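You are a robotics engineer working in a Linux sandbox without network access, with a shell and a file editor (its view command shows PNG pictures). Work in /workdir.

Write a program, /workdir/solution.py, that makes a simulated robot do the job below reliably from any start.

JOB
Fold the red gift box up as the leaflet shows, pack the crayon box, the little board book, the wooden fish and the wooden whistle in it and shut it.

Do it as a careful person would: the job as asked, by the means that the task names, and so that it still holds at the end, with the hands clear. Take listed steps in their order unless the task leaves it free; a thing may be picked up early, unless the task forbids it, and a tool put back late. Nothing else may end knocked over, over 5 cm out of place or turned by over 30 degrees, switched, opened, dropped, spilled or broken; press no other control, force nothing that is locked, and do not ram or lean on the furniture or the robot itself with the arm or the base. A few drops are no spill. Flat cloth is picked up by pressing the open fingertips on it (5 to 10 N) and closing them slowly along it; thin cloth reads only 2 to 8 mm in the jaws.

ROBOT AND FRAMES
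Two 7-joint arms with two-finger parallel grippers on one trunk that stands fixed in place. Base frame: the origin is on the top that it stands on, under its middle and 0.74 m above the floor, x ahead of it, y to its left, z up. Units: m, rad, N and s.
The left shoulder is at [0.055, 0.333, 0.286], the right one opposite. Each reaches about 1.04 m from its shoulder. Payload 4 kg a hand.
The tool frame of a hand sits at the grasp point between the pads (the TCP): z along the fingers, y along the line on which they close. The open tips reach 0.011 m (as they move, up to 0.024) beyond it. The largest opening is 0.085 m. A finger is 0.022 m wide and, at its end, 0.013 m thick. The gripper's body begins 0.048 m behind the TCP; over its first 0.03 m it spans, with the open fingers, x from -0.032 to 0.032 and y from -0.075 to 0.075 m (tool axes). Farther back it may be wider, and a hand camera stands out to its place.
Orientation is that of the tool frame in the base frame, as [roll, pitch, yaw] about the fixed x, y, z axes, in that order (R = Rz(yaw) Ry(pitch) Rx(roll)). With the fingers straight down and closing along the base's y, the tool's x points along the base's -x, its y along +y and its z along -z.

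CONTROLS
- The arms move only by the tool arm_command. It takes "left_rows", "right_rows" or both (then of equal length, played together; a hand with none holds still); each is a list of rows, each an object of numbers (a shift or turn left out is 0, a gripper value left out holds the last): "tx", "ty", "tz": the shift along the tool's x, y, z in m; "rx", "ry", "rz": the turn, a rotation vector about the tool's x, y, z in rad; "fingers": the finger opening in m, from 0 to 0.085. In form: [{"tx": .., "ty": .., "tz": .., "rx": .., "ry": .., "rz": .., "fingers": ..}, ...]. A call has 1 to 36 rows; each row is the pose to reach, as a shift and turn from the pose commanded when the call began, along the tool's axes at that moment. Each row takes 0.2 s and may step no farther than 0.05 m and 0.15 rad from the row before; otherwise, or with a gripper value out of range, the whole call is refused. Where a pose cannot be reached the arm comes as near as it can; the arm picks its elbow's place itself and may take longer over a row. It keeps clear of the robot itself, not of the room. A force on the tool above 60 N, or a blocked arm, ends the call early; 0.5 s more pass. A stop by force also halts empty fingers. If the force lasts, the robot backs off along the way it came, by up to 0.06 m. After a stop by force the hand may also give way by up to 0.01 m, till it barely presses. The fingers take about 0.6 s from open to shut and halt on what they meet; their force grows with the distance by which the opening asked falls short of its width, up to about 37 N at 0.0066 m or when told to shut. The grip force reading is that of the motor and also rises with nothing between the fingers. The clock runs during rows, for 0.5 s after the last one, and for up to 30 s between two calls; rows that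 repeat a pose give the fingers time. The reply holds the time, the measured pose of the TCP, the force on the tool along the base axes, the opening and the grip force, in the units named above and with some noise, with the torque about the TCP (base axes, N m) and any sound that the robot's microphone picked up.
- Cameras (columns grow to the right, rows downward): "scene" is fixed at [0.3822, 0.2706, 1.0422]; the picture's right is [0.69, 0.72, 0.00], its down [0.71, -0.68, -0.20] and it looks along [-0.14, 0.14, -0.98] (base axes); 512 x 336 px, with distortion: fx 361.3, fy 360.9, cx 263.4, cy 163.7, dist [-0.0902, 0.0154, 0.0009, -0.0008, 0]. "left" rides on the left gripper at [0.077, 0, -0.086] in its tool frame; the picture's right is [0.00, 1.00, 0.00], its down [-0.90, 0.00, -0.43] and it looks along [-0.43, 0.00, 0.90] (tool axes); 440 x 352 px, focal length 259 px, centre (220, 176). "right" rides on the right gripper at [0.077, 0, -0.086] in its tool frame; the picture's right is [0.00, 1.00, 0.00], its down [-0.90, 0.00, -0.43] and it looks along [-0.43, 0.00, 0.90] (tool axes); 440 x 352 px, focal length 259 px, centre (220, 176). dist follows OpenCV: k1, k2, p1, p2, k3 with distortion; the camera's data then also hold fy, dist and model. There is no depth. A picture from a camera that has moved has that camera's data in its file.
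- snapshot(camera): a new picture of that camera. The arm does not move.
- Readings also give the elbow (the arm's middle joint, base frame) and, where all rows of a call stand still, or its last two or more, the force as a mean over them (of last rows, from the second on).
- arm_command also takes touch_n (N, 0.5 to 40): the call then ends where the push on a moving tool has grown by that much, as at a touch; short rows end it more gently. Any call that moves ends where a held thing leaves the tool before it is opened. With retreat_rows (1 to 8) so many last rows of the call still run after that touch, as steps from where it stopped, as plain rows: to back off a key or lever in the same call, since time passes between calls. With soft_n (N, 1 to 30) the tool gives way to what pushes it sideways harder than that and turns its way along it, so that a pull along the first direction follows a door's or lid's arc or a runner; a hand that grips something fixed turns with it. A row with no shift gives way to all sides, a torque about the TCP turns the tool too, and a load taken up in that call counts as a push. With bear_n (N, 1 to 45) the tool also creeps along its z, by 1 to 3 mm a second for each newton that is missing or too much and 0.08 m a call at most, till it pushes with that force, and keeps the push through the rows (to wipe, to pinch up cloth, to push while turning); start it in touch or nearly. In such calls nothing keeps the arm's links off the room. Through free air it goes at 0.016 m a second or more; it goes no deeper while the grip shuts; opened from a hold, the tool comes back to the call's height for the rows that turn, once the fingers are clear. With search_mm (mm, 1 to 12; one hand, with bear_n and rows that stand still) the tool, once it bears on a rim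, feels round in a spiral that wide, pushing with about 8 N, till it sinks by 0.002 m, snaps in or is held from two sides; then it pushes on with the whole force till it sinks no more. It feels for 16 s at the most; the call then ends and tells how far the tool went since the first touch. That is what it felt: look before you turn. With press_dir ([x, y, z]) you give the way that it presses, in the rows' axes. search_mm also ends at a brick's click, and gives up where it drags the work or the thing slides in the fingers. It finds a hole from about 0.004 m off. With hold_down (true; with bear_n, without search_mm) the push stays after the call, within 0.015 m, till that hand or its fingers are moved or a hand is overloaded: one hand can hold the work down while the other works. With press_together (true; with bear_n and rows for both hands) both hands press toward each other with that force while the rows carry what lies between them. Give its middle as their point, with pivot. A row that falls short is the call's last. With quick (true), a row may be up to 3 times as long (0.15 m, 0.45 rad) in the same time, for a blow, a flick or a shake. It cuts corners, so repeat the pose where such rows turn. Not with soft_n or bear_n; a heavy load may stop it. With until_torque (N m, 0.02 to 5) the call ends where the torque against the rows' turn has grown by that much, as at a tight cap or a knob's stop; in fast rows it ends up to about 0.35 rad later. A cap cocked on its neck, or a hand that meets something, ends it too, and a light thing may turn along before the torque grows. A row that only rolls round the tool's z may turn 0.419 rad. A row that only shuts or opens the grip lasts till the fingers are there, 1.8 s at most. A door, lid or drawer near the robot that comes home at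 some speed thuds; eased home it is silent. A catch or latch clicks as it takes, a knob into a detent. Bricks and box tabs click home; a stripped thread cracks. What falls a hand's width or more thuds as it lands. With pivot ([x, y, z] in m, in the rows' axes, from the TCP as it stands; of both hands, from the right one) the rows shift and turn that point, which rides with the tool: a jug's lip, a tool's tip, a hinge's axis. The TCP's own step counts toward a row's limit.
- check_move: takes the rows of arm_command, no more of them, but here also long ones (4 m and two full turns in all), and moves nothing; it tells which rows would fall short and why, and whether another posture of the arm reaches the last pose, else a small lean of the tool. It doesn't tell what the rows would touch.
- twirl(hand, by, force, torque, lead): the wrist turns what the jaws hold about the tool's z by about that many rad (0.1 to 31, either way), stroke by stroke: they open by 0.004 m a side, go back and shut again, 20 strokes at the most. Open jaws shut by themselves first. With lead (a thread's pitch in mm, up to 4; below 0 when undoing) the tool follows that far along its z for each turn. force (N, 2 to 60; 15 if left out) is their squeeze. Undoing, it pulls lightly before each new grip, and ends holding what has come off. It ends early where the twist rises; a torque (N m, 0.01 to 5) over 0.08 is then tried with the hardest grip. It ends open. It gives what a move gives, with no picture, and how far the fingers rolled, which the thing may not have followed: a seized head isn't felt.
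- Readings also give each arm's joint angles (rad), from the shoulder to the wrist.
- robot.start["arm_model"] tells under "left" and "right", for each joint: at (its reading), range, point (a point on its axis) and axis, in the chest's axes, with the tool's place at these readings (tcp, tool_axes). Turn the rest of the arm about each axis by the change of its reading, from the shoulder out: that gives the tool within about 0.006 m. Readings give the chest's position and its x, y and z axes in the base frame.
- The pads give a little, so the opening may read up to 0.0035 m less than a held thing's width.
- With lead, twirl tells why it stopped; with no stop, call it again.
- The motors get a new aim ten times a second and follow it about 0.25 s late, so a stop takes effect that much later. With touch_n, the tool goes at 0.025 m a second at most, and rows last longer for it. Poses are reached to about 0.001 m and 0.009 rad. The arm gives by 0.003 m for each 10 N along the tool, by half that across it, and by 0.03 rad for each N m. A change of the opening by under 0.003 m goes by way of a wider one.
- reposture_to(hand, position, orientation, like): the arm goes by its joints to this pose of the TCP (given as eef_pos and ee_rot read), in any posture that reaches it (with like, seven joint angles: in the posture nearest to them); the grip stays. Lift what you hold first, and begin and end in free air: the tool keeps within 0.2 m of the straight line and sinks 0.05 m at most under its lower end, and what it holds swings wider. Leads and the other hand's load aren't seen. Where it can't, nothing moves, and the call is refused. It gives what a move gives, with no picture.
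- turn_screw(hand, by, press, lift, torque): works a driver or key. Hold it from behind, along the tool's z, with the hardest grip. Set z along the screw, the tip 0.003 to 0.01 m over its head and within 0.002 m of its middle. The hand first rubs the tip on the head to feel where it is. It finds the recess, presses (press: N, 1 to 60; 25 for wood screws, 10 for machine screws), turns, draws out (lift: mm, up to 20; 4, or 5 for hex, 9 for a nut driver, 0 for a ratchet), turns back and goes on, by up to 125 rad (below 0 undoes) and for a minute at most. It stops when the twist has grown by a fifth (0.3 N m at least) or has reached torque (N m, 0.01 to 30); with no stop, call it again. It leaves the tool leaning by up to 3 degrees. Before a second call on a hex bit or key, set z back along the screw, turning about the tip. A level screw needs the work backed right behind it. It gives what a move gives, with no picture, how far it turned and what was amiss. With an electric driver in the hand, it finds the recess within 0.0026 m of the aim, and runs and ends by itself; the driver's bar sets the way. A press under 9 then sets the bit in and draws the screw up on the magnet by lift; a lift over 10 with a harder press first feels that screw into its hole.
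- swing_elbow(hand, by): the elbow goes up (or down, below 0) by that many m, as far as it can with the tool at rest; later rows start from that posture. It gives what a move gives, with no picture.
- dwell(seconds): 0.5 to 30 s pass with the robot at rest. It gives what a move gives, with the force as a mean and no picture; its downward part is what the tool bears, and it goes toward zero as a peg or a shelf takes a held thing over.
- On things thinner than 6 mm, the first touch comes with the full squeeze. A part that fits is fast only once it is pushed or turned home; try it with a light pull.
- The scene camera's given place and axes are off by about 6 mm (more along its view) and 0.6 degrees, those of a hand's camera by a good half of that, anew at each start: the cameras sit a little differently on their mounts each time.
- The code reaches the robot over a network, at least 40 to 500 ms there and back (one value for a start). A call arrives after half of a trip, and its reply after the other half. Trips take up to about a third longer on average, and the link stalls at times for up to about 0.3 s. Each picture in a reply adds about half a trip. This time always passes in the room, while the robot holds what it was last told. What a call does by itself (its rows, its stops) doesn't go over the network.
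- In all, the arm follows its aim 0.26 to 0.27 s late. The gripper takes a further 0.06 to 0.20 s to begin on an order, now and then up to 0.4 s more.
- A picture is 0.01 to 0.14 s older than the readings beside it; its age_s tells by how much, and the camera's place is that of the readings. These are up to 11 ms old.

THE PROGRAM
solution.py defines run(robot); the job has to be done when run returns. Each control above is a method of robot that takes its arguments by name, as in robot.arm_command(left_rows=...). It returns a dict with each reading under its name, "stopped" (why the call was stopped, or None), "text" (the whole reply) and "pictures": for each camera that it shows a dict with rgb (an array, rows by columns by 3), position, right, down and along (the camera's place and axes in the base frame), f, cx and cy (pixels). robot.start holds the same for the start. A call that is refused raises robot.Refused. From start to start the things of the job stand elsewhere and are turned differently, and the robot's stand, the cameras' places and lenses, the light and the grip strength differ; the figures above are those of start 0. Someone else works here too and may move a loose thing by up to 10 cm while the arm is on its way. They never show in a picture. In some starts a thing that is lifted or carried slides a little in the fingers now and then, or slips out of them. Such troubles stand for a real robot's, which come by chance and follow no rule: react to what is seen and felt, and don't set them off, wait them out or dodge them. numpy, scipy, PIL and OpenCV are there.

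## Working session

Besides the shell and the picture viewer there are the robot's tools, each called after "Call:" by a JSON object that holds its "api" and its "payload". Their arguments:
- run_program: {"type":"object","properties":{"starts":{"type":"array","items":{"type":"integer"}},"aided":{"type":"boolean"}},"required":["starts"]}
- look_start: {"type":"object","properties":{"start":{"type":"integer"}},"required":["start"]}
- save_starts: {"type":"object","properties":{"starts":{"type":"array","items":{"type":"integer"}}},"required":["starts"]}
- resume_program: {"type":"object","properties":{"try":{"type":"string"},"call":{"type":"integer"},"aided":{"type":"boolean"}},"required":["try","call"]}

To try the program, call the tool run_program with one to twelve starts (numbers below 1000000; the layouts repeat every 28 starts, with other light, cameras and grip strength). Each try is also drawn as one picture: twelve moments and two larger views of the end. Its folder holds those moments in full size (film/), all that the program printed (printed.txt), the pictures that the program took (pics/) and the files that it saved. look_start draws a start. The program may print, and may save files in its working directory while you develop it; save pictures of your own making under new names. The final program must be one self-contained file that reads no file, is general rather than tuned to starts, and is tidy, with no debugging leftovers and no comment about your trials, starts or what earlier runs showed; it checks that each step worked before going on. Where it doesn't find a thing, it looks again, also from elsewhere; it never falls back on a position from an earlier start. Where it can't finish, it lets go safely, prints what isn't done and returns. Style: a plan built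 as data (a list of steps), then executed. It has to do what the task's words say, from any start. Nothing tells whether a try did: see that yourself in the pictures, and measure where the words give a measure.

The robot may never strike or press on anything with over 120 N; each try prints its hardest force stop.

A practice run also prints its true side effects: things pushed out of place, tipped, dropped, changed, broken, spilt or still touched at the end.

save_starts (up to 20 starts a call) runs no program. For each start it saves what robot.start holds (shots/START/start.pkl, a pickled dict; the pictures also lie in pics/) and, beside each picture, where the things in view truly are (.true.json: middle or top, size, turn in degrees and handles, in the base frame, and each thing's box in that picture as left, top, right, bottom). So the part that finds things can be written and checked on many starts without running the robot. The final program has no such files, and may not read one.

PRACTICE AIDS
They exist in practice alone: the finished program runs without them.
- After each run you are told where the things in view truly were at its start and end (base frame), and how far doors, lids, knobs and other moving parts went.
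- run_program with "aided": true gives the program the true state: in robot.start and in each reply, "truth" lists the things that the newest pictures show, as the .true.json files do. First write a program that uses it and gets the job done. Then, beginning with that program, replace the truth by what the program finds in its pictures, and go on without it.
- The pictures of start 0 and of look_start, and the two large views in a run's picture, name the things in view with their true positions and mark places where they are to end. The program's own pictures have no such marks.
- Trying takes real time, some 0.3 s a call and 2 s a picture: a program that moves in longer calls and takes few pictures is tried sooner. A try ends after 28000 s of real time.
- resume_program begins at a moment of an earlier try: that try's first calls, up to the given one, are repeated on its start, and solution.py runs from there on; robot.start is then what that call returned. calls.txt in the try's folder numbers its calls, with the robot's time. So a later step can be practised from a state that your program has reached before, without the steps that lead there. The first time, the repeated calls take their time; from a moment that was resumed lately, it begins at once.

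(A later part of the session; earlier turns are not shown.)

```bash
cd /workdir && cat parts/9a_job.py parts/9b_plan.py | cut -c1-200
```

```text
# ------------------------------------------------------------------------------------------------ the job
BOX_VIEWS = [view(0.04, lean, 0.39) for lean in (20, 8)]
TABLE_VIEWS = [view(0, lean, 0.43) for lean in (-12, 5)]
WELL_FITTED, TOY_SEEN = 0.75, 0.3


def toy_points(name, place):
    return place.point(np.r_[rim(TOYS[name].outline, 0.008)[0], [0 * Z]] + TOY_HEIGHT * Z)


class Eyes:
    """What is known of the table and the things on it, and the looking that keeps it up to date."""

    def __init__(self, body):
        self.body = body
        self.room = Room(np.array([0.01 * X] + [arm.shoulder * (1, 1, 0) for arm in body.arm.values()]))
        self.planner = Planner(body.arm, self.room)
        self.lens = {hand: np.zeros(len(LENS_DOUBT)) for hand in HANDS}
        self.place, self.angles, self.toys, self.last_seen = None, {}, {}, Place(0.3, 0, 0)
        self.overview, self.ours = [], []

    def note(self):
        self.room.put(self.place.point(card_points(self.angles)), [toy_points(*toy) for toy in self.toys.items()])

    def make_room(self, hand, way):
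        """Take the other hand out of the way of these poses."""
        idle, arm = other(hand), self.body.arm[hand]
        balls = arm.along(*arrays(way + [self.body.aim[hand]]))[1]
        if gap(balls[:-1], self.body.balls(idle)).min() < 0.05:
            self.body.travel(idle, self.planner.resting(idle, self.body.aim[idle], balls), self.room)

    def photograph(self, hand):
        posts = [post + z * Z for post in self.room.posts for z in np.arange(0.02, 0.4, 0.04)]
        balls = np.r_[posts, self.body.balls(other(hand)), self.body.balls(hand)[OUTER:]]
        return Picture(self.body.picture(hand), self.lens[hand], balls, np.r_[np.full(len(posts), 0.046), RADII, RADII[OUTER:]])

    def photograph_at(self, target, poses, hands=HANDS, dislike=np.zeros_like):
        hand, pose = self.planner.viewpoint(target, poses, hands, dislike)
        self.make_room(hand, [shifted(pose, ahead * pose.R @ SIGHT) for ahead in (0, 0.1, 0.2)])
        self.body.travel(hand, opened(pose, self.body.aim[hand].opening), self.room)
        return self.photograph(hand)

    def look_round(self):
        """Lift the hands where they are and turn their cameras all round."""
        for hand in HANDS:
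            p, R, _ = self.body.aim[hand]
            self.body.move(hand, [Pose(vec(p[0], p[1], max(p[2], 0.34)), R, OPEN)])
        for hand in HANDS:
            start = self.body.aim[hand]
            roll = np.degrees(self.body.arm[hand].chart(start)[2])
            for goal in np.linspace(130, -130, 5) * (1 if roll > 0 else -1):
                self.body.move(hand, [start._replace(R=turn(Z, goal - roll) @ start.R)])
                self.overview.append(self.photograph(hand))

    def sweep(self, near):
        """Pictures of one part of the table after another, the nearest to a point first."""
        spots = grid((-0.1, -0.9), (0.6, 0.91), 0.3).reshape(-1, 3)
        for spot in [near] + sorted(spots[self.room.inside(spots) > -0.05], key=lambda spot: norm(spot - near)):
            try:
                yield self.photograph_at(spot, TABLE_VIEWS)
            except Failed as trouble:
                print(f"Looking at the table: {trouble}")

    def spot_card(self, pictures):
        """Seek the card about the largest patch of red that the pictures agree on."""
        red, views = share(pictures, self.room.points, [picture.card for picture in pictures])
        patches, _ = ndimage.label((red > 0.5) & (self.room.inside(self.room.points) > -0.15))
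        sizes = np.bincount(patches.ravel(), minlength=2)[1:]
        if sizes.max() < 100:
            return None
        middle = self.room.points[patches == 1 + sizes.argmax()].mean(0)
        place, _, quality = fit_card(pictures, search_card(pictures, middle, 0.12, self.angles), self.angles, {})
        return place if quality > 0.4 else None

    def seek_card(self, near):
        pictures = []
        for picture in self.sweep(near):
            pictures.append(picture)
            place = self.spot_card(pictures)
            if place:
                return place
        raise Failed("the box was not found")

    def spot_toy(self, pictures, name, near, radius):
        """Seek a toy on the table within some distance of a point: roughly at first, then closely."""
        for cell, turn_step in ((0.004, 15), (0.001, 3)):
            points = grid(near - radius - 0.05, near + radius + 0.05, cell, 0.015)
            handicap = (self.room.inside(points) < 0.012) + 0.2 * norm(points - near) + (norm(points - near) > radius)
            place, score = search_toy(pictures, name, points, handicap, turn_step)
            near, radius = place.p + 0.015 * Z, 0.012
        return place if score > TOY_SEEN else None

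    def map_others(self):
        self.ours += [toy_points(*toy) for toy in self.toys.items()]
        self.room.find_others(self.overview, np.concatenate(self.ours))
        self.note()

    def survey(self):
        """Find the table, the card, the toys and what else is there, and learn how the cameras sit."""
        self.look_round()
        self.room.outline_table(self.overview)
        self.place = self.spot_card(self.overview) or self.seek_card(0.3 * X)
        self.place = fit_card(self.overview, self.place, {}, {}, list(self.lens.values()))[0]
        self.ours = [self.place.point(card_points({}))]
        toys = {name: self.spot_toy(self.overview, name, self.place.p, 0.75) for name in TOYS}
        self.toys = {name: place for name, place in toys.items() if place}
        self.map_others()
        near = []
        for hand in HANDS * 2:
            sides = [np.degrees(np.arctan2(*-picture.axes[1::-1, 1])) for picture in near[-2:-1]]
            near.append(self.photograph_at(self.place.p, BOX_VIEWS + TABLE_VIEWS, [hand], lambda a: sum(cos(a - side) for side in sides)))
        self.overview += near
        self.place, _, quality = fit_card(self.overview, self.place, {}, {}, list(self.lens.values()))
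        if quality < WELL_FITTED:
            raise Failed("the card does not look as expected")
        self.map_others()

    def box_pictures(self):
        """Two pictures of the box, from its left and its right if the arms allow."""
        yaw = self.place.numbers[2]
        first = self.photograph_at(self.place.p, BOX_VIEWS, HANDS, lambda a: 0.6 * sin(a - yaw) ** 2)
        side = np.degrees(np.arctan2(*(first.position - self.place.p)[1::-1]))
        return [first, self.photograph_at(self.place.p, BOX_VIEWS, HANDS, lambda a: 0.3 * sin(a - yaw) ** 2 + 1.5 * (1 + cos(a - side)))]

    def look(self, guesses=({},)):
        """Find the box anew. Gives the angles measured under that guess at its creases which suits the pictures best."""
        for attempt in range(3):
            pictures, fits = self.box_pictures(), []
            for rank, guess in enumerate(guesses):
                angles = {**self.angles, **guess}
                doubts = {name: 15 if name in guess else 5 if name in angles else 1 for name in CREASES}
                fit = fit_card(pictures, self.place, angles, doubts)
                if fit[2] < WELL_FITTED:
                    refit = fit_card(pictures, search_card(pictures, self.place.p, 0.14, angles), angles, doubts)
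                    fit = max(fit, refit, key=lambda found: found[2])
                fits.append((mismatch(pictures, *fit[:2]) * (1 + 0.1 * rank) + 25 * rank, *fit))
            _, place, angles, quality = min(fits, key=lambda found: found[0])
            moved, self.place = norm(place.p - self.place.p), place if quality > 0.4 else self.seek_card(self.place.p)
            self.note()
            if quality > WELL_FITTED and moved < 0.06:
                return angles
        raise Failed("the box does not look as expected")

    def still_there(self, hand):
        """Whether a picture from where a hand is agrees with the box's place."""
        picture = self.photograph(hand)
        return mismatch([picture], self.place, self.angles) < 0.12 * (picture.card & picture.seen).sum() + 300

    def obstacles(self, name):
        """The points of the box and of the toys on the table but one."""
        return cKDTree(np.concatenate([self.place.point(card_points(self.angles))]
                                      + [toy_points(*toy) for toy in self.toys.items() if toy[0] != name]))

    def forget(self, name):
        self.last_seen = self.toys.pop(name, self.last_seen)
        self.note()

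    def find_toy(self, name):
        """Look for a toy where it was last seen, then all over the table."""
        self.forget(name)
        for picture in self.sweep(self.last_seen.p):
            place = self.spot_toy([picture], name, picture.position * (1, 1, 0), 0.4)
            if place:
                self.toys[name] = place
                return self.map_others()
        raise Failed(f"the {name} was not found")

    def toy_from(self, hand, name):
        """Find a toy anew, from where a hand is if it can be seen from there. Gives whether it could."""
        place = self.spot_toy([self.photograph(hand)], name, self.toys[name].p, 0.03)
        if place is None:
            self.find_toy(name)
            return False
        self.toys[name] = place
        self.note()
        return True

    def toy_in_box(self, name):
        """A toy's place in the box's frame, or None if it is not seen there."""
        yaw = self.place.numbers[2]
        picture = self.photograph_at(self.place.p, TABLE_VIEWS[:1], HANDS, lambda a: 0.2 * sin(a - yaw))
        points = grid(self.place.p - 0.13, self.place.p + 0.13, 0.001, 0.018)
        outside = (np.abs(self.place.local(points)[..., :2]) > (0.085, 0.05)).any(-1)
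        place, score = search_toy([picture], name, points, outside, 4)
        return Place(*self.place.local(place.p)[:2], place.numbers[2] - yaw) if score > TOY_SEEN else None


class Job:
    """The steps of the job. Each looks whether it has worked, and raises Failed if not."""

    def __init__(self, robot):
        self.body = Body(robot)
        self.eyes = Eyes(self.body)
        self.room, self.planner = self.eyes.room, self.eyes.planner

    def survey(self, step, again):
        self.eyes.survey()

    def approach(self, hand, way, carrying=False):
        self.eyes.make_room(hand, way)
        self.body.travel(hand, way[0], self.room, carrying)

    def nip(self, hand):
        if not 0.001 < self.body.grip(hand, 0.0) < 0.007:
            raise Failed("the card is not between the fingers")

    def take_hold(self, hand, hold):
        above, pose = self.eyes.place.way(hold.way)
        self.body.travel(hand, above, self.room)
        if hold.verb == "stop":
            return self.body.move(hand, [pose], 0.01)
        if not self.eyes.still_there(hand):
            raise Failed("the box is not where it was")
        if hold.verb == "press":
            return self.body.press(hand, pose, hold.amount)
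        self.body.move(hand, [drawn_back(pose, 0.05)])
        if self.body.feel(hand, pose, 5, 0.005):
            raise Failed("the fingers met something on their way down to the front wall")
        self.nip(hand)
        if hold.amount:
            self.body.move(hand, [opened(raised(pose, -hold.amount), 0.0)])

    def leave_hold(self, hand, hold):
        above, pose = self.eyes.place.way(hold.way)
        if hold.verb == "pinch":
            self.body.move(hand, [opened(pose, 0.0)])
            self.body.grip(hand, pose.opening)
        self.body.move(hand, [above])

    def slide(self, hand, hold, places):
        """Take the box by its front wall and slide it through some places."""
        way = [place.pose(opened(raised(hold.way[1], 0.0003), 0.0)) for place in places]
        self.eyes.make_room(hand, self.eyes.place.way(hold.way) + way)
        self.take_hold(hand, hold)
        try:
            self.body.move(hand, way, 0.02, carrying=True)
        finally:
            self.eyes.place = places[int(np.argmin([self.body.miss(hand, pose) for pose in way]))]
            self.eyes.note()
        self.leave_hold(hand, hold)

    def drag(self, hand, hold, places):
        """Press on the flat card and draw it toward some places. It follows by two thirds of the fingers' travel."""
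        by = 1.5 * (places[:4][-1].p - self.eyes.place.p)
        way = [shifted(pose, -by / 6) for pose in self.eyes.place.way(hold.way)]
        self.approach(hand, way + [shifted(way[1], by)])
        self.body.drag(hand, way[1], by, 0.004)
        self.eyes.place = places[:4][-1]

    def bring_box(self, states, rate):
        """Bring the box to where a step suits the arms. Gives the way of doing the step there."""
        hoped = 0.0
        for attempt in range(10):
            here = self.eyes.place.numbers[None]
            cost, choices = rate(here)
            if cost[0] + self.planner.lying(here, states)[0] < hoped + 0.2:
                return choices[0]
            hoped, legs = self.planner.destination(self.eyes.place, self.eyes.angles, states, rate)
            if not legs:
                return choices[0]
            if legs[0][1].verb == "press":
                self.drag(*legs[0])
            else:
                for leg in legs:
                    self.slide(*leg)
            self.eyes.look()
        raise Failed("the box could not be brought to a place that suits the arms")

    def feel_edge(self, hand, edge, droop):
        """Feel for the table and then for a flap's edge. Gives how far that is from where it was expected."""
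        start = self.body.aim[hand]
        low = raised(start, edge.p[2] - droop - start.p[2])
        level = (self.body.feel(hand, low, 3) or low).p[2] + 0.0003 - edge.p[2]
        inward = unit(edge.p - low.p - droop * Z)
        if level > 0.002:
            raise Failed("the fingers came down on something")
        self.body.move(hand, [raised(low, droop + level)])
        touch = self.body.feel(hand, shifted(edge, 0.007 * inward + level * Z), 2, 0.002)
        if touch is None or abs((touch.p - edge.p) @ inward) > 0.006:
            raise Failed("the flap's edge was not where it was seen")
        return (touch.p - edge.p) @ inward * inward + level * Z

    def perform(self, folding, resting):
        worker, holder, place = folding.worker, other(folding.worker), self.eyes.place
        held_late = any(move is HOLD for move in folding.strokes[0])
        if not held_late:
            self.eyes.make_room(holder, place.way(folding.hold.way))
            self.take_hold(holder, folding.hold)
        for stroke in folding.strokes:
            way, offset, clicks = place.way(poses_of(stroke)), np.zeros(3), self.body.clicks
            if held_late:
                self.eyes.make_room(worker, way)
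            self.body.travel(worker, way[0], self.room)
            for move in stroke:
                way = [shifted(pose, offset * (1, 1, np.clip(1.7 - pose.p[2] / 0.035, 0, 1))) for pose in place.way(move.way)]
                if move.verb in ("go", "click"):
                    self.body.move(worker, way, move.amount)
                if move.verb == "click" and self.body.clicks == clicks:
                    raise Failed("the wall's tabs did not click home")
                if move.verb == "stay":
                    self.body.wait(move.amount)
                if move.verb == "nip":
                    self.nip(worker)
                if move.verb == "edge":
                    offset = self.feel_edge(worker, way[0], move.amount)
                if move.verb == "hold":
                    self.take_hold(holder, folding.hold)
        self.eyes.angles.update(resting)
        self.eyes.note()
        self.eyes.make_room(holder, place.way(folding.hold.way))
        self.leave_hold(holder, folding.hold)

    def folded_right(self, step, before):
        """Look whether the creases of a fold rest where they should."""
        guesses = [{name: before.get(name, 0) * (1 - t) + angle * t for name, angle in step.resting.items()} for t in (1, 0.5, 0)]
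        angles = self.eyes.look(guesses)
        done = all(abs(angles[name] - angle) < step.tolerance for name, angle in step.resting.items())
        self.eyes.angles.update(step.resting if done else {name: angles[name] for name in step.resting})
        self.eyes.note()
        return done

    def fold(self, step, again):
        before = dict(self.eyes.angles)
        if again and self.folded_right(step, before):
            return
        states = [{**before, **{name: before.get(name, 0) * (1 - t) + angle * t for name, angle in step.furthest.items()}}
                  for t in (0, 0.1, 0.3, 0.6, 1)]
        self.perform(self.bring_box(states, lambda places: self.planner.folding(places, step.methods)), step.resting)
        if not self.folded_right(step, before):
            raise Failed("the card did not stay folded")

    def takings(self, name):
        return self.planner.taking(self.eyes.toys[name].numbers[None], name, self.eyes.obstacles(name))

    def free_toy(self, name):
        """While a toy lies where no hand takes it up well, draw it away by its top."""
        for attempt in range(5):
            awkward = min(cost[0] for cost in self.takings(name).values())
            if awkward < 0.5:
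                return
            cost, hand, way, by = self.planner.drawing(self.eyes.toys[name], name, self.eyes.obstacles(name))
            if awkward < min(NEVER, cost / 2):
                return
            if cost > NEVER / 2:
                break
            self.approach(hand, way + [shifted(way[1], by)])
            planned = self.eyes.toys[name]
            if self.eyes.toy_from(hand, name) and norm(self.eyes.toys[name].p - planned.p) < 0.02:
                self.body.drag(hand, shifted(way[1], self.eyes.toys[name].p - planned.p), by, 0.0015)
                self.eyes.toys[name] = Place(*self.eyes.toys[name].numbers + by)
                self.eyes.find_toy(name)
        raise Failed(f"the {name} lies out of the hands' reach")

    def aim_at_toy(self, name):
        """Bring a hand over a toy, till its picture agrees with the aim. Gives the way of packing it."""
        hand = None
        for attempt in range(5):
            cost, choices = self.planner.packing(self.eyes.place.numbers[None], self.takings(name))
            if cost[0] > NEVER:
                break
            way = self.eyes.toys[name].way(grasp_way(choices[0].grasp))
            if hand == choices[0].hand and self.body.miss(hand, way[0]) < 0.025:
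                return choices[0]
            self.approach(choices[0].hand, way)
            hand = choices[0].hand if self.eyes.toy_from(choices[0].hand, name) else None
        raise Failed(f"the {name} is not where it can be taken up")

    def holds(self, hand, name):
        return -0.008 < self.body.opening(hand) - TOYS[name].width < 0.005

    def put_down(self, hand, name, way):
        """Carry a toy to the top of a way, feel down it, let go and come back up."""
        above, pose = (opened(pose, 0.0) for pose in way)
        self.approach(hand, [above, pose], carrying=True)
        if not self.holds(hand, name):
            raise Failed(f"the {name} slipped out of the fingers")
        touch = self.body.feel(hand, raised(pose, -0.002), 3)
        if touch and touch.p[2] > pose.p[2] + 0.03 and self.holds(hand, name):
            self.body.move(hand, [above], carrying=True)
            raise Failed(f"the {name} met something on its way down")
        self.body.grip(hand, TOYS[name].width + 0.006)
        self.body.move(hand, [opened(above, TOYS[name].width + 0.006)], 0.015)

    def settle_toy(self, name):
        """Whether a toy is in the box. If it lies in the way of the lid's flaps, draw it inward."""
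        for attempt in range(3):
            toy = self.eyes.toy_in_box(name)
            if toy is None:
                return False
            corners = toy.point(TOYS[name].outline)[:, :2]
            low, high = TOY_BOUNDS[0] - corners.min(0), TOY_BOUNDS[1] - corners.max(0)
            if (low <= 0).all() and (high >= 0).all():
                return True
            by = np.r_[np.clip(0, np.minimum(low + 0.004, (low + high) / 2), np.maximum(high - 0.004, (low + high) / 2)), 0]
            way = [shifted(pose, toy.p + THICK * Z) for pose in on_toy(-Y, 1, 15)]
            way[0] = raised(way[1], 0.09)
            hand = min(HANDS, key=lambda hand: self.planner.effort(hand, self.eyes.place.numbers[None], way)[0][0])
            self.approach(hand, self.eyes.place.way(way))
            self.body.drag(hand, self.eyes.place.pose(way[1]), self.eyes.place.R @ by, 0.0015)
        raise Failed(f"the {name} lies in the way of the lid's flaps")

    def pack(self, step, again):
        name = step.toy
        if again:
            self.eyes.look()
            if self.settle_toy(name):
                return
        if again or name not in self.eyes.toys:
            self.eyes.find_toy(name)
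        self.free_toy(name)
        takings = self.takings(name)
        self.bring_box([self.eyes.angles], lambda places: self.planner.packing(places, takings))
        hand, grasp, way = self.aim_at_toy(name)
        above, pose = self.eyes.toys[name].way(grasp_way(grasp))
        self.body.move(hand, [above, drawn_back(pose, 0.03)])
        if self.body.feel(hand, pose, 4):
            raise Failed(f"the fingers met something on their way down to the {name}")
        self.body.grip(hand, 0.0)
        if not self.holds(hand, name):
            raise Failed(f"the {name} is not between the fingers")
        self.eyes.forget(name)
        try:
            self.body.move(hand, [opened(above, 0.0)], 0.02, carrying=True)
            self.put_down(hand, name, self.eyes.place.way(way))
        except Failed:
            if self.holds(hand, name):
                self.put_down(hand, name, [above, pose])
            raise
        if not self.settle_toy(name):
            raise Failed(f"the {name} is not seen in the box")

    def let_go(self):
        """Open the fingers a little and draw each hand back out of the work, the higher one first."""
        for hand in sorted(HANDS, key=lambda hand: -self.body.pose(hand).p[2]):
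            pose = self.body.pose(hand)
            try:
                if pose.p[2] < 0.24:
                    self.body.grip(hand, min(pose.opening + 0.02, OPEN))
                    self.body.move(hand, [drawn_back(self.body.aim[hand], 0.1)], 0.015)
            except Failed as trouble:
                print(f"Letting go: {trouble}")


# ------------------------------------------------------------------------------------------------ the plan
Step = namedtuple("Step", "name action toy methods furthest resting tolerance", defaults=[None] * 5)
SIDE_NAMES = {1: "right", -1: "left"}
ATTEMPTS = 3


def fold(name, methods, furthest, resting, tolerance=20):
    """A fold: the ways of doing it, how far its creases are bent, and the angles at which they then rest."""
    return Step(name, Job.fold, None, methods, furthest, resting, tolerance)


def both(crease, angle):
    return {(crease, side): angle for side in SIDES}


PLAN = [
    Step("find the things", Job.survey),
    fold("raise the front wall", [front_wall(u) for u in (0.035, -0.035, 0.07, -0.07)], {"front": 150}, {"front": 86, **both("front ear", -10)}),
    fold("raise the back wall", [back_wall(side) for side in SIDES], {"back": 150}, {"back": 83, "lid": 7, **both("back ear", -10)}),
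    *[fold(f"fold the {SIDE_NAMES[side]} ears in", [ears(side)], {("front ear", side): 90, ("back ear", side): 90},
           {("front ear", side): 89, ("back ear", side): 89}, 30) for side in SIDES],
    *[fold(f"roll the {SIDE_NAMES[side]} wall over its ears and lock it", [side_wall(side)], {("outer", side): 90},
           {("outer", side): 90, ("top", side): 83, ("inner", side): 97}) for side in SIDES],
    *[Step(f"pack the {name}", Job.pack, name) for name in TOYS],
    *[fold(f"fold the lid's {SIDE_NAMES[side]} wing", [wing(side)], {("wing", side): 90}, {("wing", side): 98}) for side in SIDES],
    fold("fold the tuck flap", [tuck_flap(side) for side in SIDES], {"tuck": 110}, {"tuck": 68}),
    fold("shut the lid", [lid()], {"lid": 90}, {"lid": 91, "tuck": 89}, 8),
]


def carry_out(job, step):
    for attempt in range(ATTEMPTS):
        try:
            step.action(job, step, attempt > 0)
            return True
        except Failed as trouble:
            print(f"Could not {step.name}: {trouble}")
            job.let_go()
    return False


def run(robot):
    job = Job(robot)
    for number, step in enumerate(PLAN):
        if not carry_out(job, step):
            print("Not done: " + "; ".join(step.name for step in PLAN[number:]))
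            return
    print("The box is folded, packed and shut.")
```

```bash
cd /workdir && cat parts/3_arm.py parts/4_body.py parts/6_room.py
```

```text
# ------------------------------------------------------------------------------------------------ the arms
UPPER_ARM, FOREARM, WRIST = 0.421, 0.3144, 0.3095
BASE_RADIUS = 0.052
HAND_BALLS = np.array([  # tool x, y, z and radius
    [0, 0, -0.005, 0.026], [0, 0.05, -0.02, 0.02], [0, -0.05, -0.02, 0.02], [0, 0.055, -0.055, 0.024],
    [0, -0.055, -0.055, 0.024], [0, 0.055, -0.085, 0.024], [0, -0.055, -0.085, 0.024], [0, 0, -0.075, 0.04],
    [0, 0, -0.12, 0.045], [0, 0, -0.17, 0.046], [0, 0, -0.22, 0.046], [0, 0, -0.27, 0.05], [0.077, 0, -0.1, 0.026],
    [0.06, 0.025, -0.165, 0.025], [0.06, -0.025, -0.165, 0.025], [-0.042, 0, -0.105, 0.026]])
FORE_BALLS, UPPER_BALLS = np.linspace(0, 1, 6), vec(0.85, 0.65, 0.45, 0.25)
RADII = np.r_[HAND_BALLS[:, 3], np.full(len(FORE_BALLS) + len(UPPER_BALLS), 0.056)]
OUTER = len(HAND_BALLS) + 3  # the balls of the hand, the wrist and half of the forearm


class Arm:
    """One arm with its elbow up: what it reaches and where its links then are."""

    def __init__(self, start, hand):
        model, chest = start["arm_model"][hand], np.array(start["chest axes"]).T
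        foot, shoulder = (chest @ point + start["chest position"] for point in model["point"][:2])
        self.shoulder = vec(foot[0], foot[1], shoulder[2])
        self.limit = np.array(model["range"])[:, 1]

    def posture(self, P, R):
        """Joint angles (rad), elbow and wrist for tool poses P (..., 3) and R (..., 3, 3)."""
        wrist = P - WRIST * R[..., 2]
        d, along = norm(wrist - self.shoulder), unit(wrist - self.shoulder)
        side = unit(np.cross(Z, along))
        c = np.clip((UPPER_ARM ** 2 + d ** 2 - FOREARM ** 2) / (2 * UPPER_ARM * d), -1, 1)[..., None]
        upper = c * along + np.sqrt(1 - c ** 2) * np.cross(along, side)
        elbow = self.shoulder + UPPER_ARM * upper
        fore, ahead = unit(wrist - elbow), np.cross(side, Z)
        M = np.stack([np.cross(side, fore), side, fore], -2) @ R
        bend = (d ** 2 - UPPER_ARM ** 2 - FOREARM ** 2) / (2 * UPPER_ARM * FOREARM)
        joints = [np.arctan2(ahead[..., 1], ahead[..., 0]), np.arctan2((upper * ahead).sum(-1), upper[..., 2]), 0 * d,
                  np.arccos(np.clip(bend, -1, 1)), np.arctan2(M[..., 1, 2], M[..., 0, 2]),
                  np.arccos(np.clip(M[..., 2, 2], -1, 1)), np.arctan2(M[..., 2, 1], M[..., 2, 0])]
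        return np.stack(joints, -1), elbow, wrist

    def balls(self, P, R, elbow):
        """The centres (..., n, 3) of the balls that cover the hand and the links."""
        wrist = P - WRIST * R[..., 2]
        links = [wrist + (elbow - wrist) * t for t in FORE_BALLS]
        links += [self.shoulder + (elbow - self.shoulder) * t for t in UPPER_BALLS]
        hand = P[..., None, :] + HAND_BALLS[:, :3] @ np.swapaxes(R, -1, -2)
        return np.concatenate([hand, np.stack(links, -2)], -2)

    def along(self, P, R):
        """At each pose of ways (..., n, 3): the slack (rad) to joint limits and singular postures, and the balls."""
        joints, elbow, _ = self.posture(P, R)
        slack = np.minimum((self.limit - np.abs(joints)).min(-1), np.minimum(joints[..., 3] - 0.3, joints[..., 5] - 0.1))
        jump = np.abs(np.diff(joints, axis=-2, prepend=joints[..., :1, :])).max(-1)
        return np.where(jump > 3.2, -1.0, slack), self.balls(P, R, elbow)

    def from_trunk(self, balls):
        """How far each ball is from the pillar and from the bases of the arms."""
        def post(x, y, radius):
            return norm(balls[..., :2] - (x, y)) - RADII - radius
        own = post(*self.shoulder[:2], BASE_RADIUS)
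        own[..., OUTER:] = np.inf
        pillar = post(0, 0, np.interp(balls[..., 2], [0.15, 0.22], [0.05, 0.022]))
        return np.minimum.reduce([own, pillar, post(self.shoulder[0], -self.shoulder[1], BASE_RADIUS)])

    def chart(self, pose):
        """Six numbers in which straight lines suit the arm: the lean, the roll, and the wrist's place round the base."""
        joints, _, wrist = self.posture(pose.p, pose.R)
        local = matrix(-joints[0] * Z) @ pose.R
        lean = unit(np.cross(-Z, local[:, 2])) * np.arccos(np.clip(-local[2, 2], -1, 1))
        camera = matrix(-lean) @ local[:, 0]
        roll = np.arctan2(camera[1], camera[0])
        roll += 2 * np.pi * np.round((joints[6] - roll) / (2 * np.pi))
        return vec(lean[0], lean[1], roll, norm((wrist - self.shoulder)[:2]), joints[0], pose.p[2])

    def charted(self, chart):
        """The tool poses for numbers (..., 6) of the chart."""
        swing = matrix(chart[..., 4:5] * Z)
        R = swing @ matrix(chart[..., :3] * vec(1, 1, 0)) @ matrix(chart[..., 2:3] * Z) @ tool(X)
        P = self.shoulder + chart[..., 3:4] * swing[..., 0] + WRIST * R[..., 2]
        P[..., 2] = chart[..., 5]
        return P, R


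def gap(a, b):
    """How far each ball (..., n, 3) of one arm is from the other arm's."""
    square = (a ** 2).sum(-1)[..., :, None] + (b ** 2).sum(-1)[..., None, :] - 2 * a @ np.swapaxes(b, -1, -2)
    return (np.sqrt(np.maximum(square, 0)) - RADII).min(-1) - RADII


# ------------------------------------------------------------------------------------------------ moving
class Body:
    """The two hands, moved along ways of poses in the base frame."""

    def __init__(self, robot):
        self.robot, self.last = robot, robot.start
        self.arm = {hand: Arm(robot.start, hand) for hand in HANDS}
        self.aim = {hand: self.pose(hand) for hand in HANDS}
        self.dice = np.random.default_rng(0)
        self.clicks = 0

    def call(self, name, **arguments):
        try:
            reply = getattr(self.robot, name)(**arguments)
        except self.robot.Refused as refusal:
            raise Failed(f"{name} was refused: {refusal}")
        if "left_eef_pos" in reply:
            self.last = reply
        self.clicks += reply["text"].count("click")
        return reply

    def pose(self, hand):
        R = Rotation.from_euler("xyz", self.last[hand + "_ee_rot"]).as_matrix()
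        return Pose(vec(*self.last[hand + "_eef_pos"]), R, min(max(self.opening(hand), 0.0), OPEN))

    def force(self, hand):
        return vec(*self.last[hand + "_contact_force"])

    def opening(self, hand):
        return self.last[hand + "_opening"]

    def balls(self, hand):
        return self.arm[hand].balls(*self.pose(hand)[:2], vec(*self.last[hand + "_elbow"]))

    def miss(self, hand, pose):
        now = self.pose(hand)
        return max(norm(now.p - pose.p), 0.1 * norm(rotvec(now.R.T @ pose.R)))

    def wait(self, seconds):
        self.call("dwell", seconds=float(seconds))

    def picture(self, hand):
        return self.call("snapshot", camera=hand)["pictures"][hand]

    def play(self, hand, poses, **options):
        """One call with a row for each pose. Gives why it was stopped, or None."""
        p, R, _ = self.aim[hand]
        names = ("tx", "ty", "tz", "rx", "ry", "rz", "fingers")
        rows = [dict(zip(names, map(float, [*(R.T @ (q - p)), *rotvec(R.T @ Q), opening]))) for q, Q, opening in poses]
        stopped = self.call("arm_command", **{hand + "_rows": rows}, **options)["stopped"]
        giving_way = norm(self.force(hand)) > 2.5 and self.miss(hand, poses[-1]) < 0.02 and not stopped and not options
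        self.aim[hand] = poses[-1] if giving_way else opened(self.pose(hand), poses[-1].opening)
        return stopped

    def move(self, hand, way, step=0.045, carrying=False):
        """Follow a way. The fingers leaving the card also stops a call; unless something is carried, go on then."""
        todo = densify([self.aim[hand], *way], step)
        for _ in range(30):
            todo = densify([self.aim[hand], todo[0]]) + todo[1:]
            part, todo = todo[:36], todo[36:]
            stopped = self.play(hand, part)
            if stopped and (carrying or "left the tool" not in stopped):
                raise Failed(f"the {hand} hand was stopped: {stopped}")
            if stopped:
                todo = part[int(np.argmin([self.miss(hand, pose) for pose in part])):] + todo
            if not todo:
                return
        raise Failed(f"the {hand} hand kept being stopped")

    def grip(self, hand, opening):
        """Gives the opening at which the fingers came to rest."""
        self.play(hand, [opened(self.aim[hand], opening)])
        return self.opening(hand)

    def feel(self, hand, pose, newtons, step=0.004):
        """Go toward a pose until something is touched. Gives where that was, or None."""
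        touched = self.play(hand, densify([self.aim[hand], pose], step)[:36], touch_n=newtons)
        return self.pose(hand) if touched else None

    def press(self, hand, pose, newtons):
        """Set the fingertips down at a pose and keep them pressed there."""
        self.move(hand, [shifted(pose, 0.004 * Z)])
        self.move(hand, [shifted(pose, -0.002 * Z)] * 2, step=0.004)
        self.play(hand, [self.aim[hand]] * 4, bear_n=newtons, hold_down=True, press_dir=(pose.R.T @ -Z).tolist())
        if self.force(hand)[2] < 0.5 * newtons or self.miss(hand, pose) > 0.008:
            raise Failed("the holding hand did not come to bear on the card")

    def drag(self, hand, pose, by, depth):
        """Feel down onto a thing at about a pose, press in by a depth, draw the fingertips along and lift them."""
        self.move(hand, [raised(pose, 0.025)])
        touch = self.feel(hand, raised(pose, -0.006), 3)
        if touch is None:
            raise Failed("there was nothing under the fingertips")
        down = raised(opened(touch, pose.opening), -depth)
        self.move(hand, [down, shifted(down, by)], 0.005)
        self.move(hand, [drawn_back(shifted(down, by), 0.08)])

    def route(self, hand, goal, room, carrying):
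        """The best of many ways through the air to a pose, or None where all of them touch something."""
        arm, standing = self.arm[hand], self.balls(other(hand))
        ends = np.array([arm.chart(self.aim[hand]), arm.chart(goal)])
        best = np.inf, None, False
        centre, t = ends, np.linspace(0, 1, 12, endpoint=False)[:, None]
        for spread in (0.15, 0.6, 1.2, 0.4, 0.2):
            chance = self.dice.random((80, 2, 2))
            vias = centre + spread * self.dice.normal(size=(80, 2, 6)) * (0.1, 0.1, 0.4, 0.05, 0.2, 0.04)
            if centre is ends:
                vias[..., :2] *= 1 - min(spread, 1) * chance[..., :1]
                vias[..., 5] = np.maximum(ends[:, 5], 0.38 * chance[:, :1, 1])
                vias[0] = ends
            corners = np.concatenate([np.tile(ends[0], (80, 1, 1)), vias, np.tile(ends[1], (80, 1, 1))], 1)
            lines = corners[:, :-1, None] + np.diff(corners, axis=1)[:, :, None] * t
            P, R = arm.charted(np.concatenate([lines.reshape(80, -1, 6), corners[:, -1:]], 1))
            slack, balls = arm.along(P, R)
            free = np.minimum.reduce([gap(balls, standing) - 0.005, arm.from_trunk(balls), room.clearance(balls)])
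            near_ends = [free[:, [k]] + 0.3 * norm(balls - balls[:, [k]]) for k in (0, -1)]
            tight = np.maximum(np.minimum(0.04, np.minimum(*near_ends)) - free, 0).max((1, 2))
            strained = np.maximum(np.minimum(0.5, slack[:, [0, -1]].min()) - slack, 0).max(1)
            cost = norm(np.diff(balls[:, :, [0, 1, 12]], axis=1)).mean(-1).sum(1) + 25 * tight + strained
            if carrying:
                cost += 10 * np.maximum(0.07 - room.inside(P), 0).mean(1) + P[..., 2].max(1)
            safe = (free > np.minimum(free[:, [0, -1]].min(1, keepdims=True), 0.004) - 0.004).all((1, 2))
            safe &= slack.min(1) > min(0.05, slack[:, [0, -1]].min()) - 0.01
            safe &= (P[..., 2].min(1) > ends[:, 5].min() - 0.004) | (not carrying)
            k = np.argmin(cost + 10 * ~safe)
            if cost[k] + 10 * ~safe[k] < best[0]:
                best = cost[k] + 10 * ~safe[k], [Pose(p, Q, goal.opening) for p, Q in zip(P[k], R[k])], safe[k]
                chosen, easy = vias[k], safe[k] and tight[k] < 0.004 and strained[k] < 0.1 and not carrying
            if easy:
                break
            centre = chosen if spread != 0.15 and (best[2] or spread > 1) else ends
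        return best[1] if best[2] else None

    def travel(self, hand, goal, room, carrying=False):
        if self.miss(hand, goal) > 0.004:
            way = self.route(hand, goal, room, carrying)
            if way is None:
                raise Failed(f"no free way for the {hand} hand")
            self.move(hand, thinned(way, 0.025, 0.09)[1:], carrying=carrying)
        if self.miss(hand, goal) > 0.003 or self.aim[hand].opening != goal.opening:
            self.move(hand, [goal], carrying=carrying)
        if self.miss(hand, goal) > 0.005:
            raise Failed(f"the {hand} hand did not get to its place")


# ------------------------------------------------------------------------------------------------ the room
TABLE_DEPTH = 0.70  # from the table's free side to the side along the wall
TALL = 0.28  # whatever else stands on the table is taken to be this high
CELL = 0.01


class Room:
    """The table, the wall behind it, what else stands on it, and the things of the job."""

    def __init__(self, posts):
        self.posts, self.points = posts, grid((-0.6, -1.3), (1.1, 1.3), CELL)
        self.sides, self.things, self.toys = [], None, None
        self.apart = np.zeros(self.points.shape[:2])

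    def outline_table(self, pictures):
        """The table's sides as (outward normal, distance): those where the floor shows, and the far one."""
        floor = share(pictures, self.points, [picture.floor for picture in pictures])[0] > 0.35
        plain = share(pictures, self.points, [picture.plain for picture in pictures])[0] > 0.5
        brink = floor & morph(plain & ~floor, cv2.MORPH_DILATE, 2) & morph(~floor, cv2.MORPH_DILATE, 1)
        slope = unit(np.stack(np.gradient(ndimage.gaussian_filter(1.0 * floor - plain, 2)), -1))[brink]

        def longest(angles, depth):
            best = 0, None, None
            for angle in angles:
                out = heading(angle)
                at = np.sort(self.points[brink][slope @ out[:2] > 0.8] @ out)
                at = at[(at > (self.posts @ out).max() + 0.02) & (at < (self.posts @ out).min() + depth)]
                votes = np.searchsorted(at, at + 1.5 * CELL) - np.arange(len(at))
                if len(at) and votes.max() > best[0]:
                    best = votes.max(), angle, at[np.argmax(votes)]
            return best

        votes, angle, distance = longest(np.arange(0, 360, 0.5), TABLE_DEPTH)
        if votes < 25:
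            raise Failed("the table's edge was not seen")
        self.sides = [(heading(angle + 180), TABLE_DEPTH - distance), (heading(angle), distance)]
        ends = [longest([angle + side], np.inf) for side in (90, -90)]
        self.sides += [(heading(angle), distance) for votes, angle, distance in ends if votes > 15]

    def find_others(self, pictures, ours):
        """Mark where the table is not seen to be bare, except at the points of the job's own things."""
        plain, views = share(pictures, self.points, [picture.plain for picture in pictures])
        from_posts = norm(self.points[:, :, None] - self.posts).min(-1)
        bare = (plain > 0.5) | (from_posts < 0.075) | (views == 0) & (from_posts < 0.16) | (self.inside(self.points) < 0.025)
        bare |= cKDTree(ours[:, :2]).query(self.points[..., :2], distance_upper_bound=0.03)[0] < 0.025
        blobs, _ = ndimage.label(~bare, np.ones((3, 3)))
        others = morph(~bare & (np.bincount(blobs.ravel()) > 5)[blobs], cv2.MORPH_CLOSE, 4)
        self.apart = CELL * ndimage.distance_transform_edt(~others)

    def put(self, card, toys):
        """Note where the points of the card and of the toys on the table now are."""
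        self.things, self.toys = cKDTree(np.concatenate([card, *toys])), cKDTree(np.concatenate([[9 * Z], *toys]))

    def from_toys(self, points):
        return np.minimum(self.toys.query(points, distance_upper_bound=0.06)[0], 0.06)

    def inside(self, points):
        """How far points lie inside the table's outline."""
        return np.min([distance - points @ out for out, distance in self.sides], 0)

    def from_others(self, points):
        """How far points are from the wall and from whatever is no part of the job."""
        cells = (points[..., :2] - self.points[0, 0, :2]) / CELL
        level = ndimage.map_coordinates(self.apart, cells.reshape(-1, 2).T, order=1, mode="nearest").reshape(cells.shape[:-1])
        distance = np.hypot(level, np.maximum(points[..., 2] - TALL, 0))
        return np.minimum(distance, self.sides[0][1] - points @ self.sides[0][0]) if self.sides else distance

    def clearance(self, balls):
        """How far each ball of an arm is from the table and all that is on it."""
        distance = np.minimum(self.from_others(balls), balls[..., 2])
        if self.things is not None:
            low = balls[..., 2] < self.things.maxes[2] + 0.1
            distance[low] = np.minimum(distance[low], self.things.query(balls[low], distance_upper_bound=0.1)[0])
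        return distance - RADII
```

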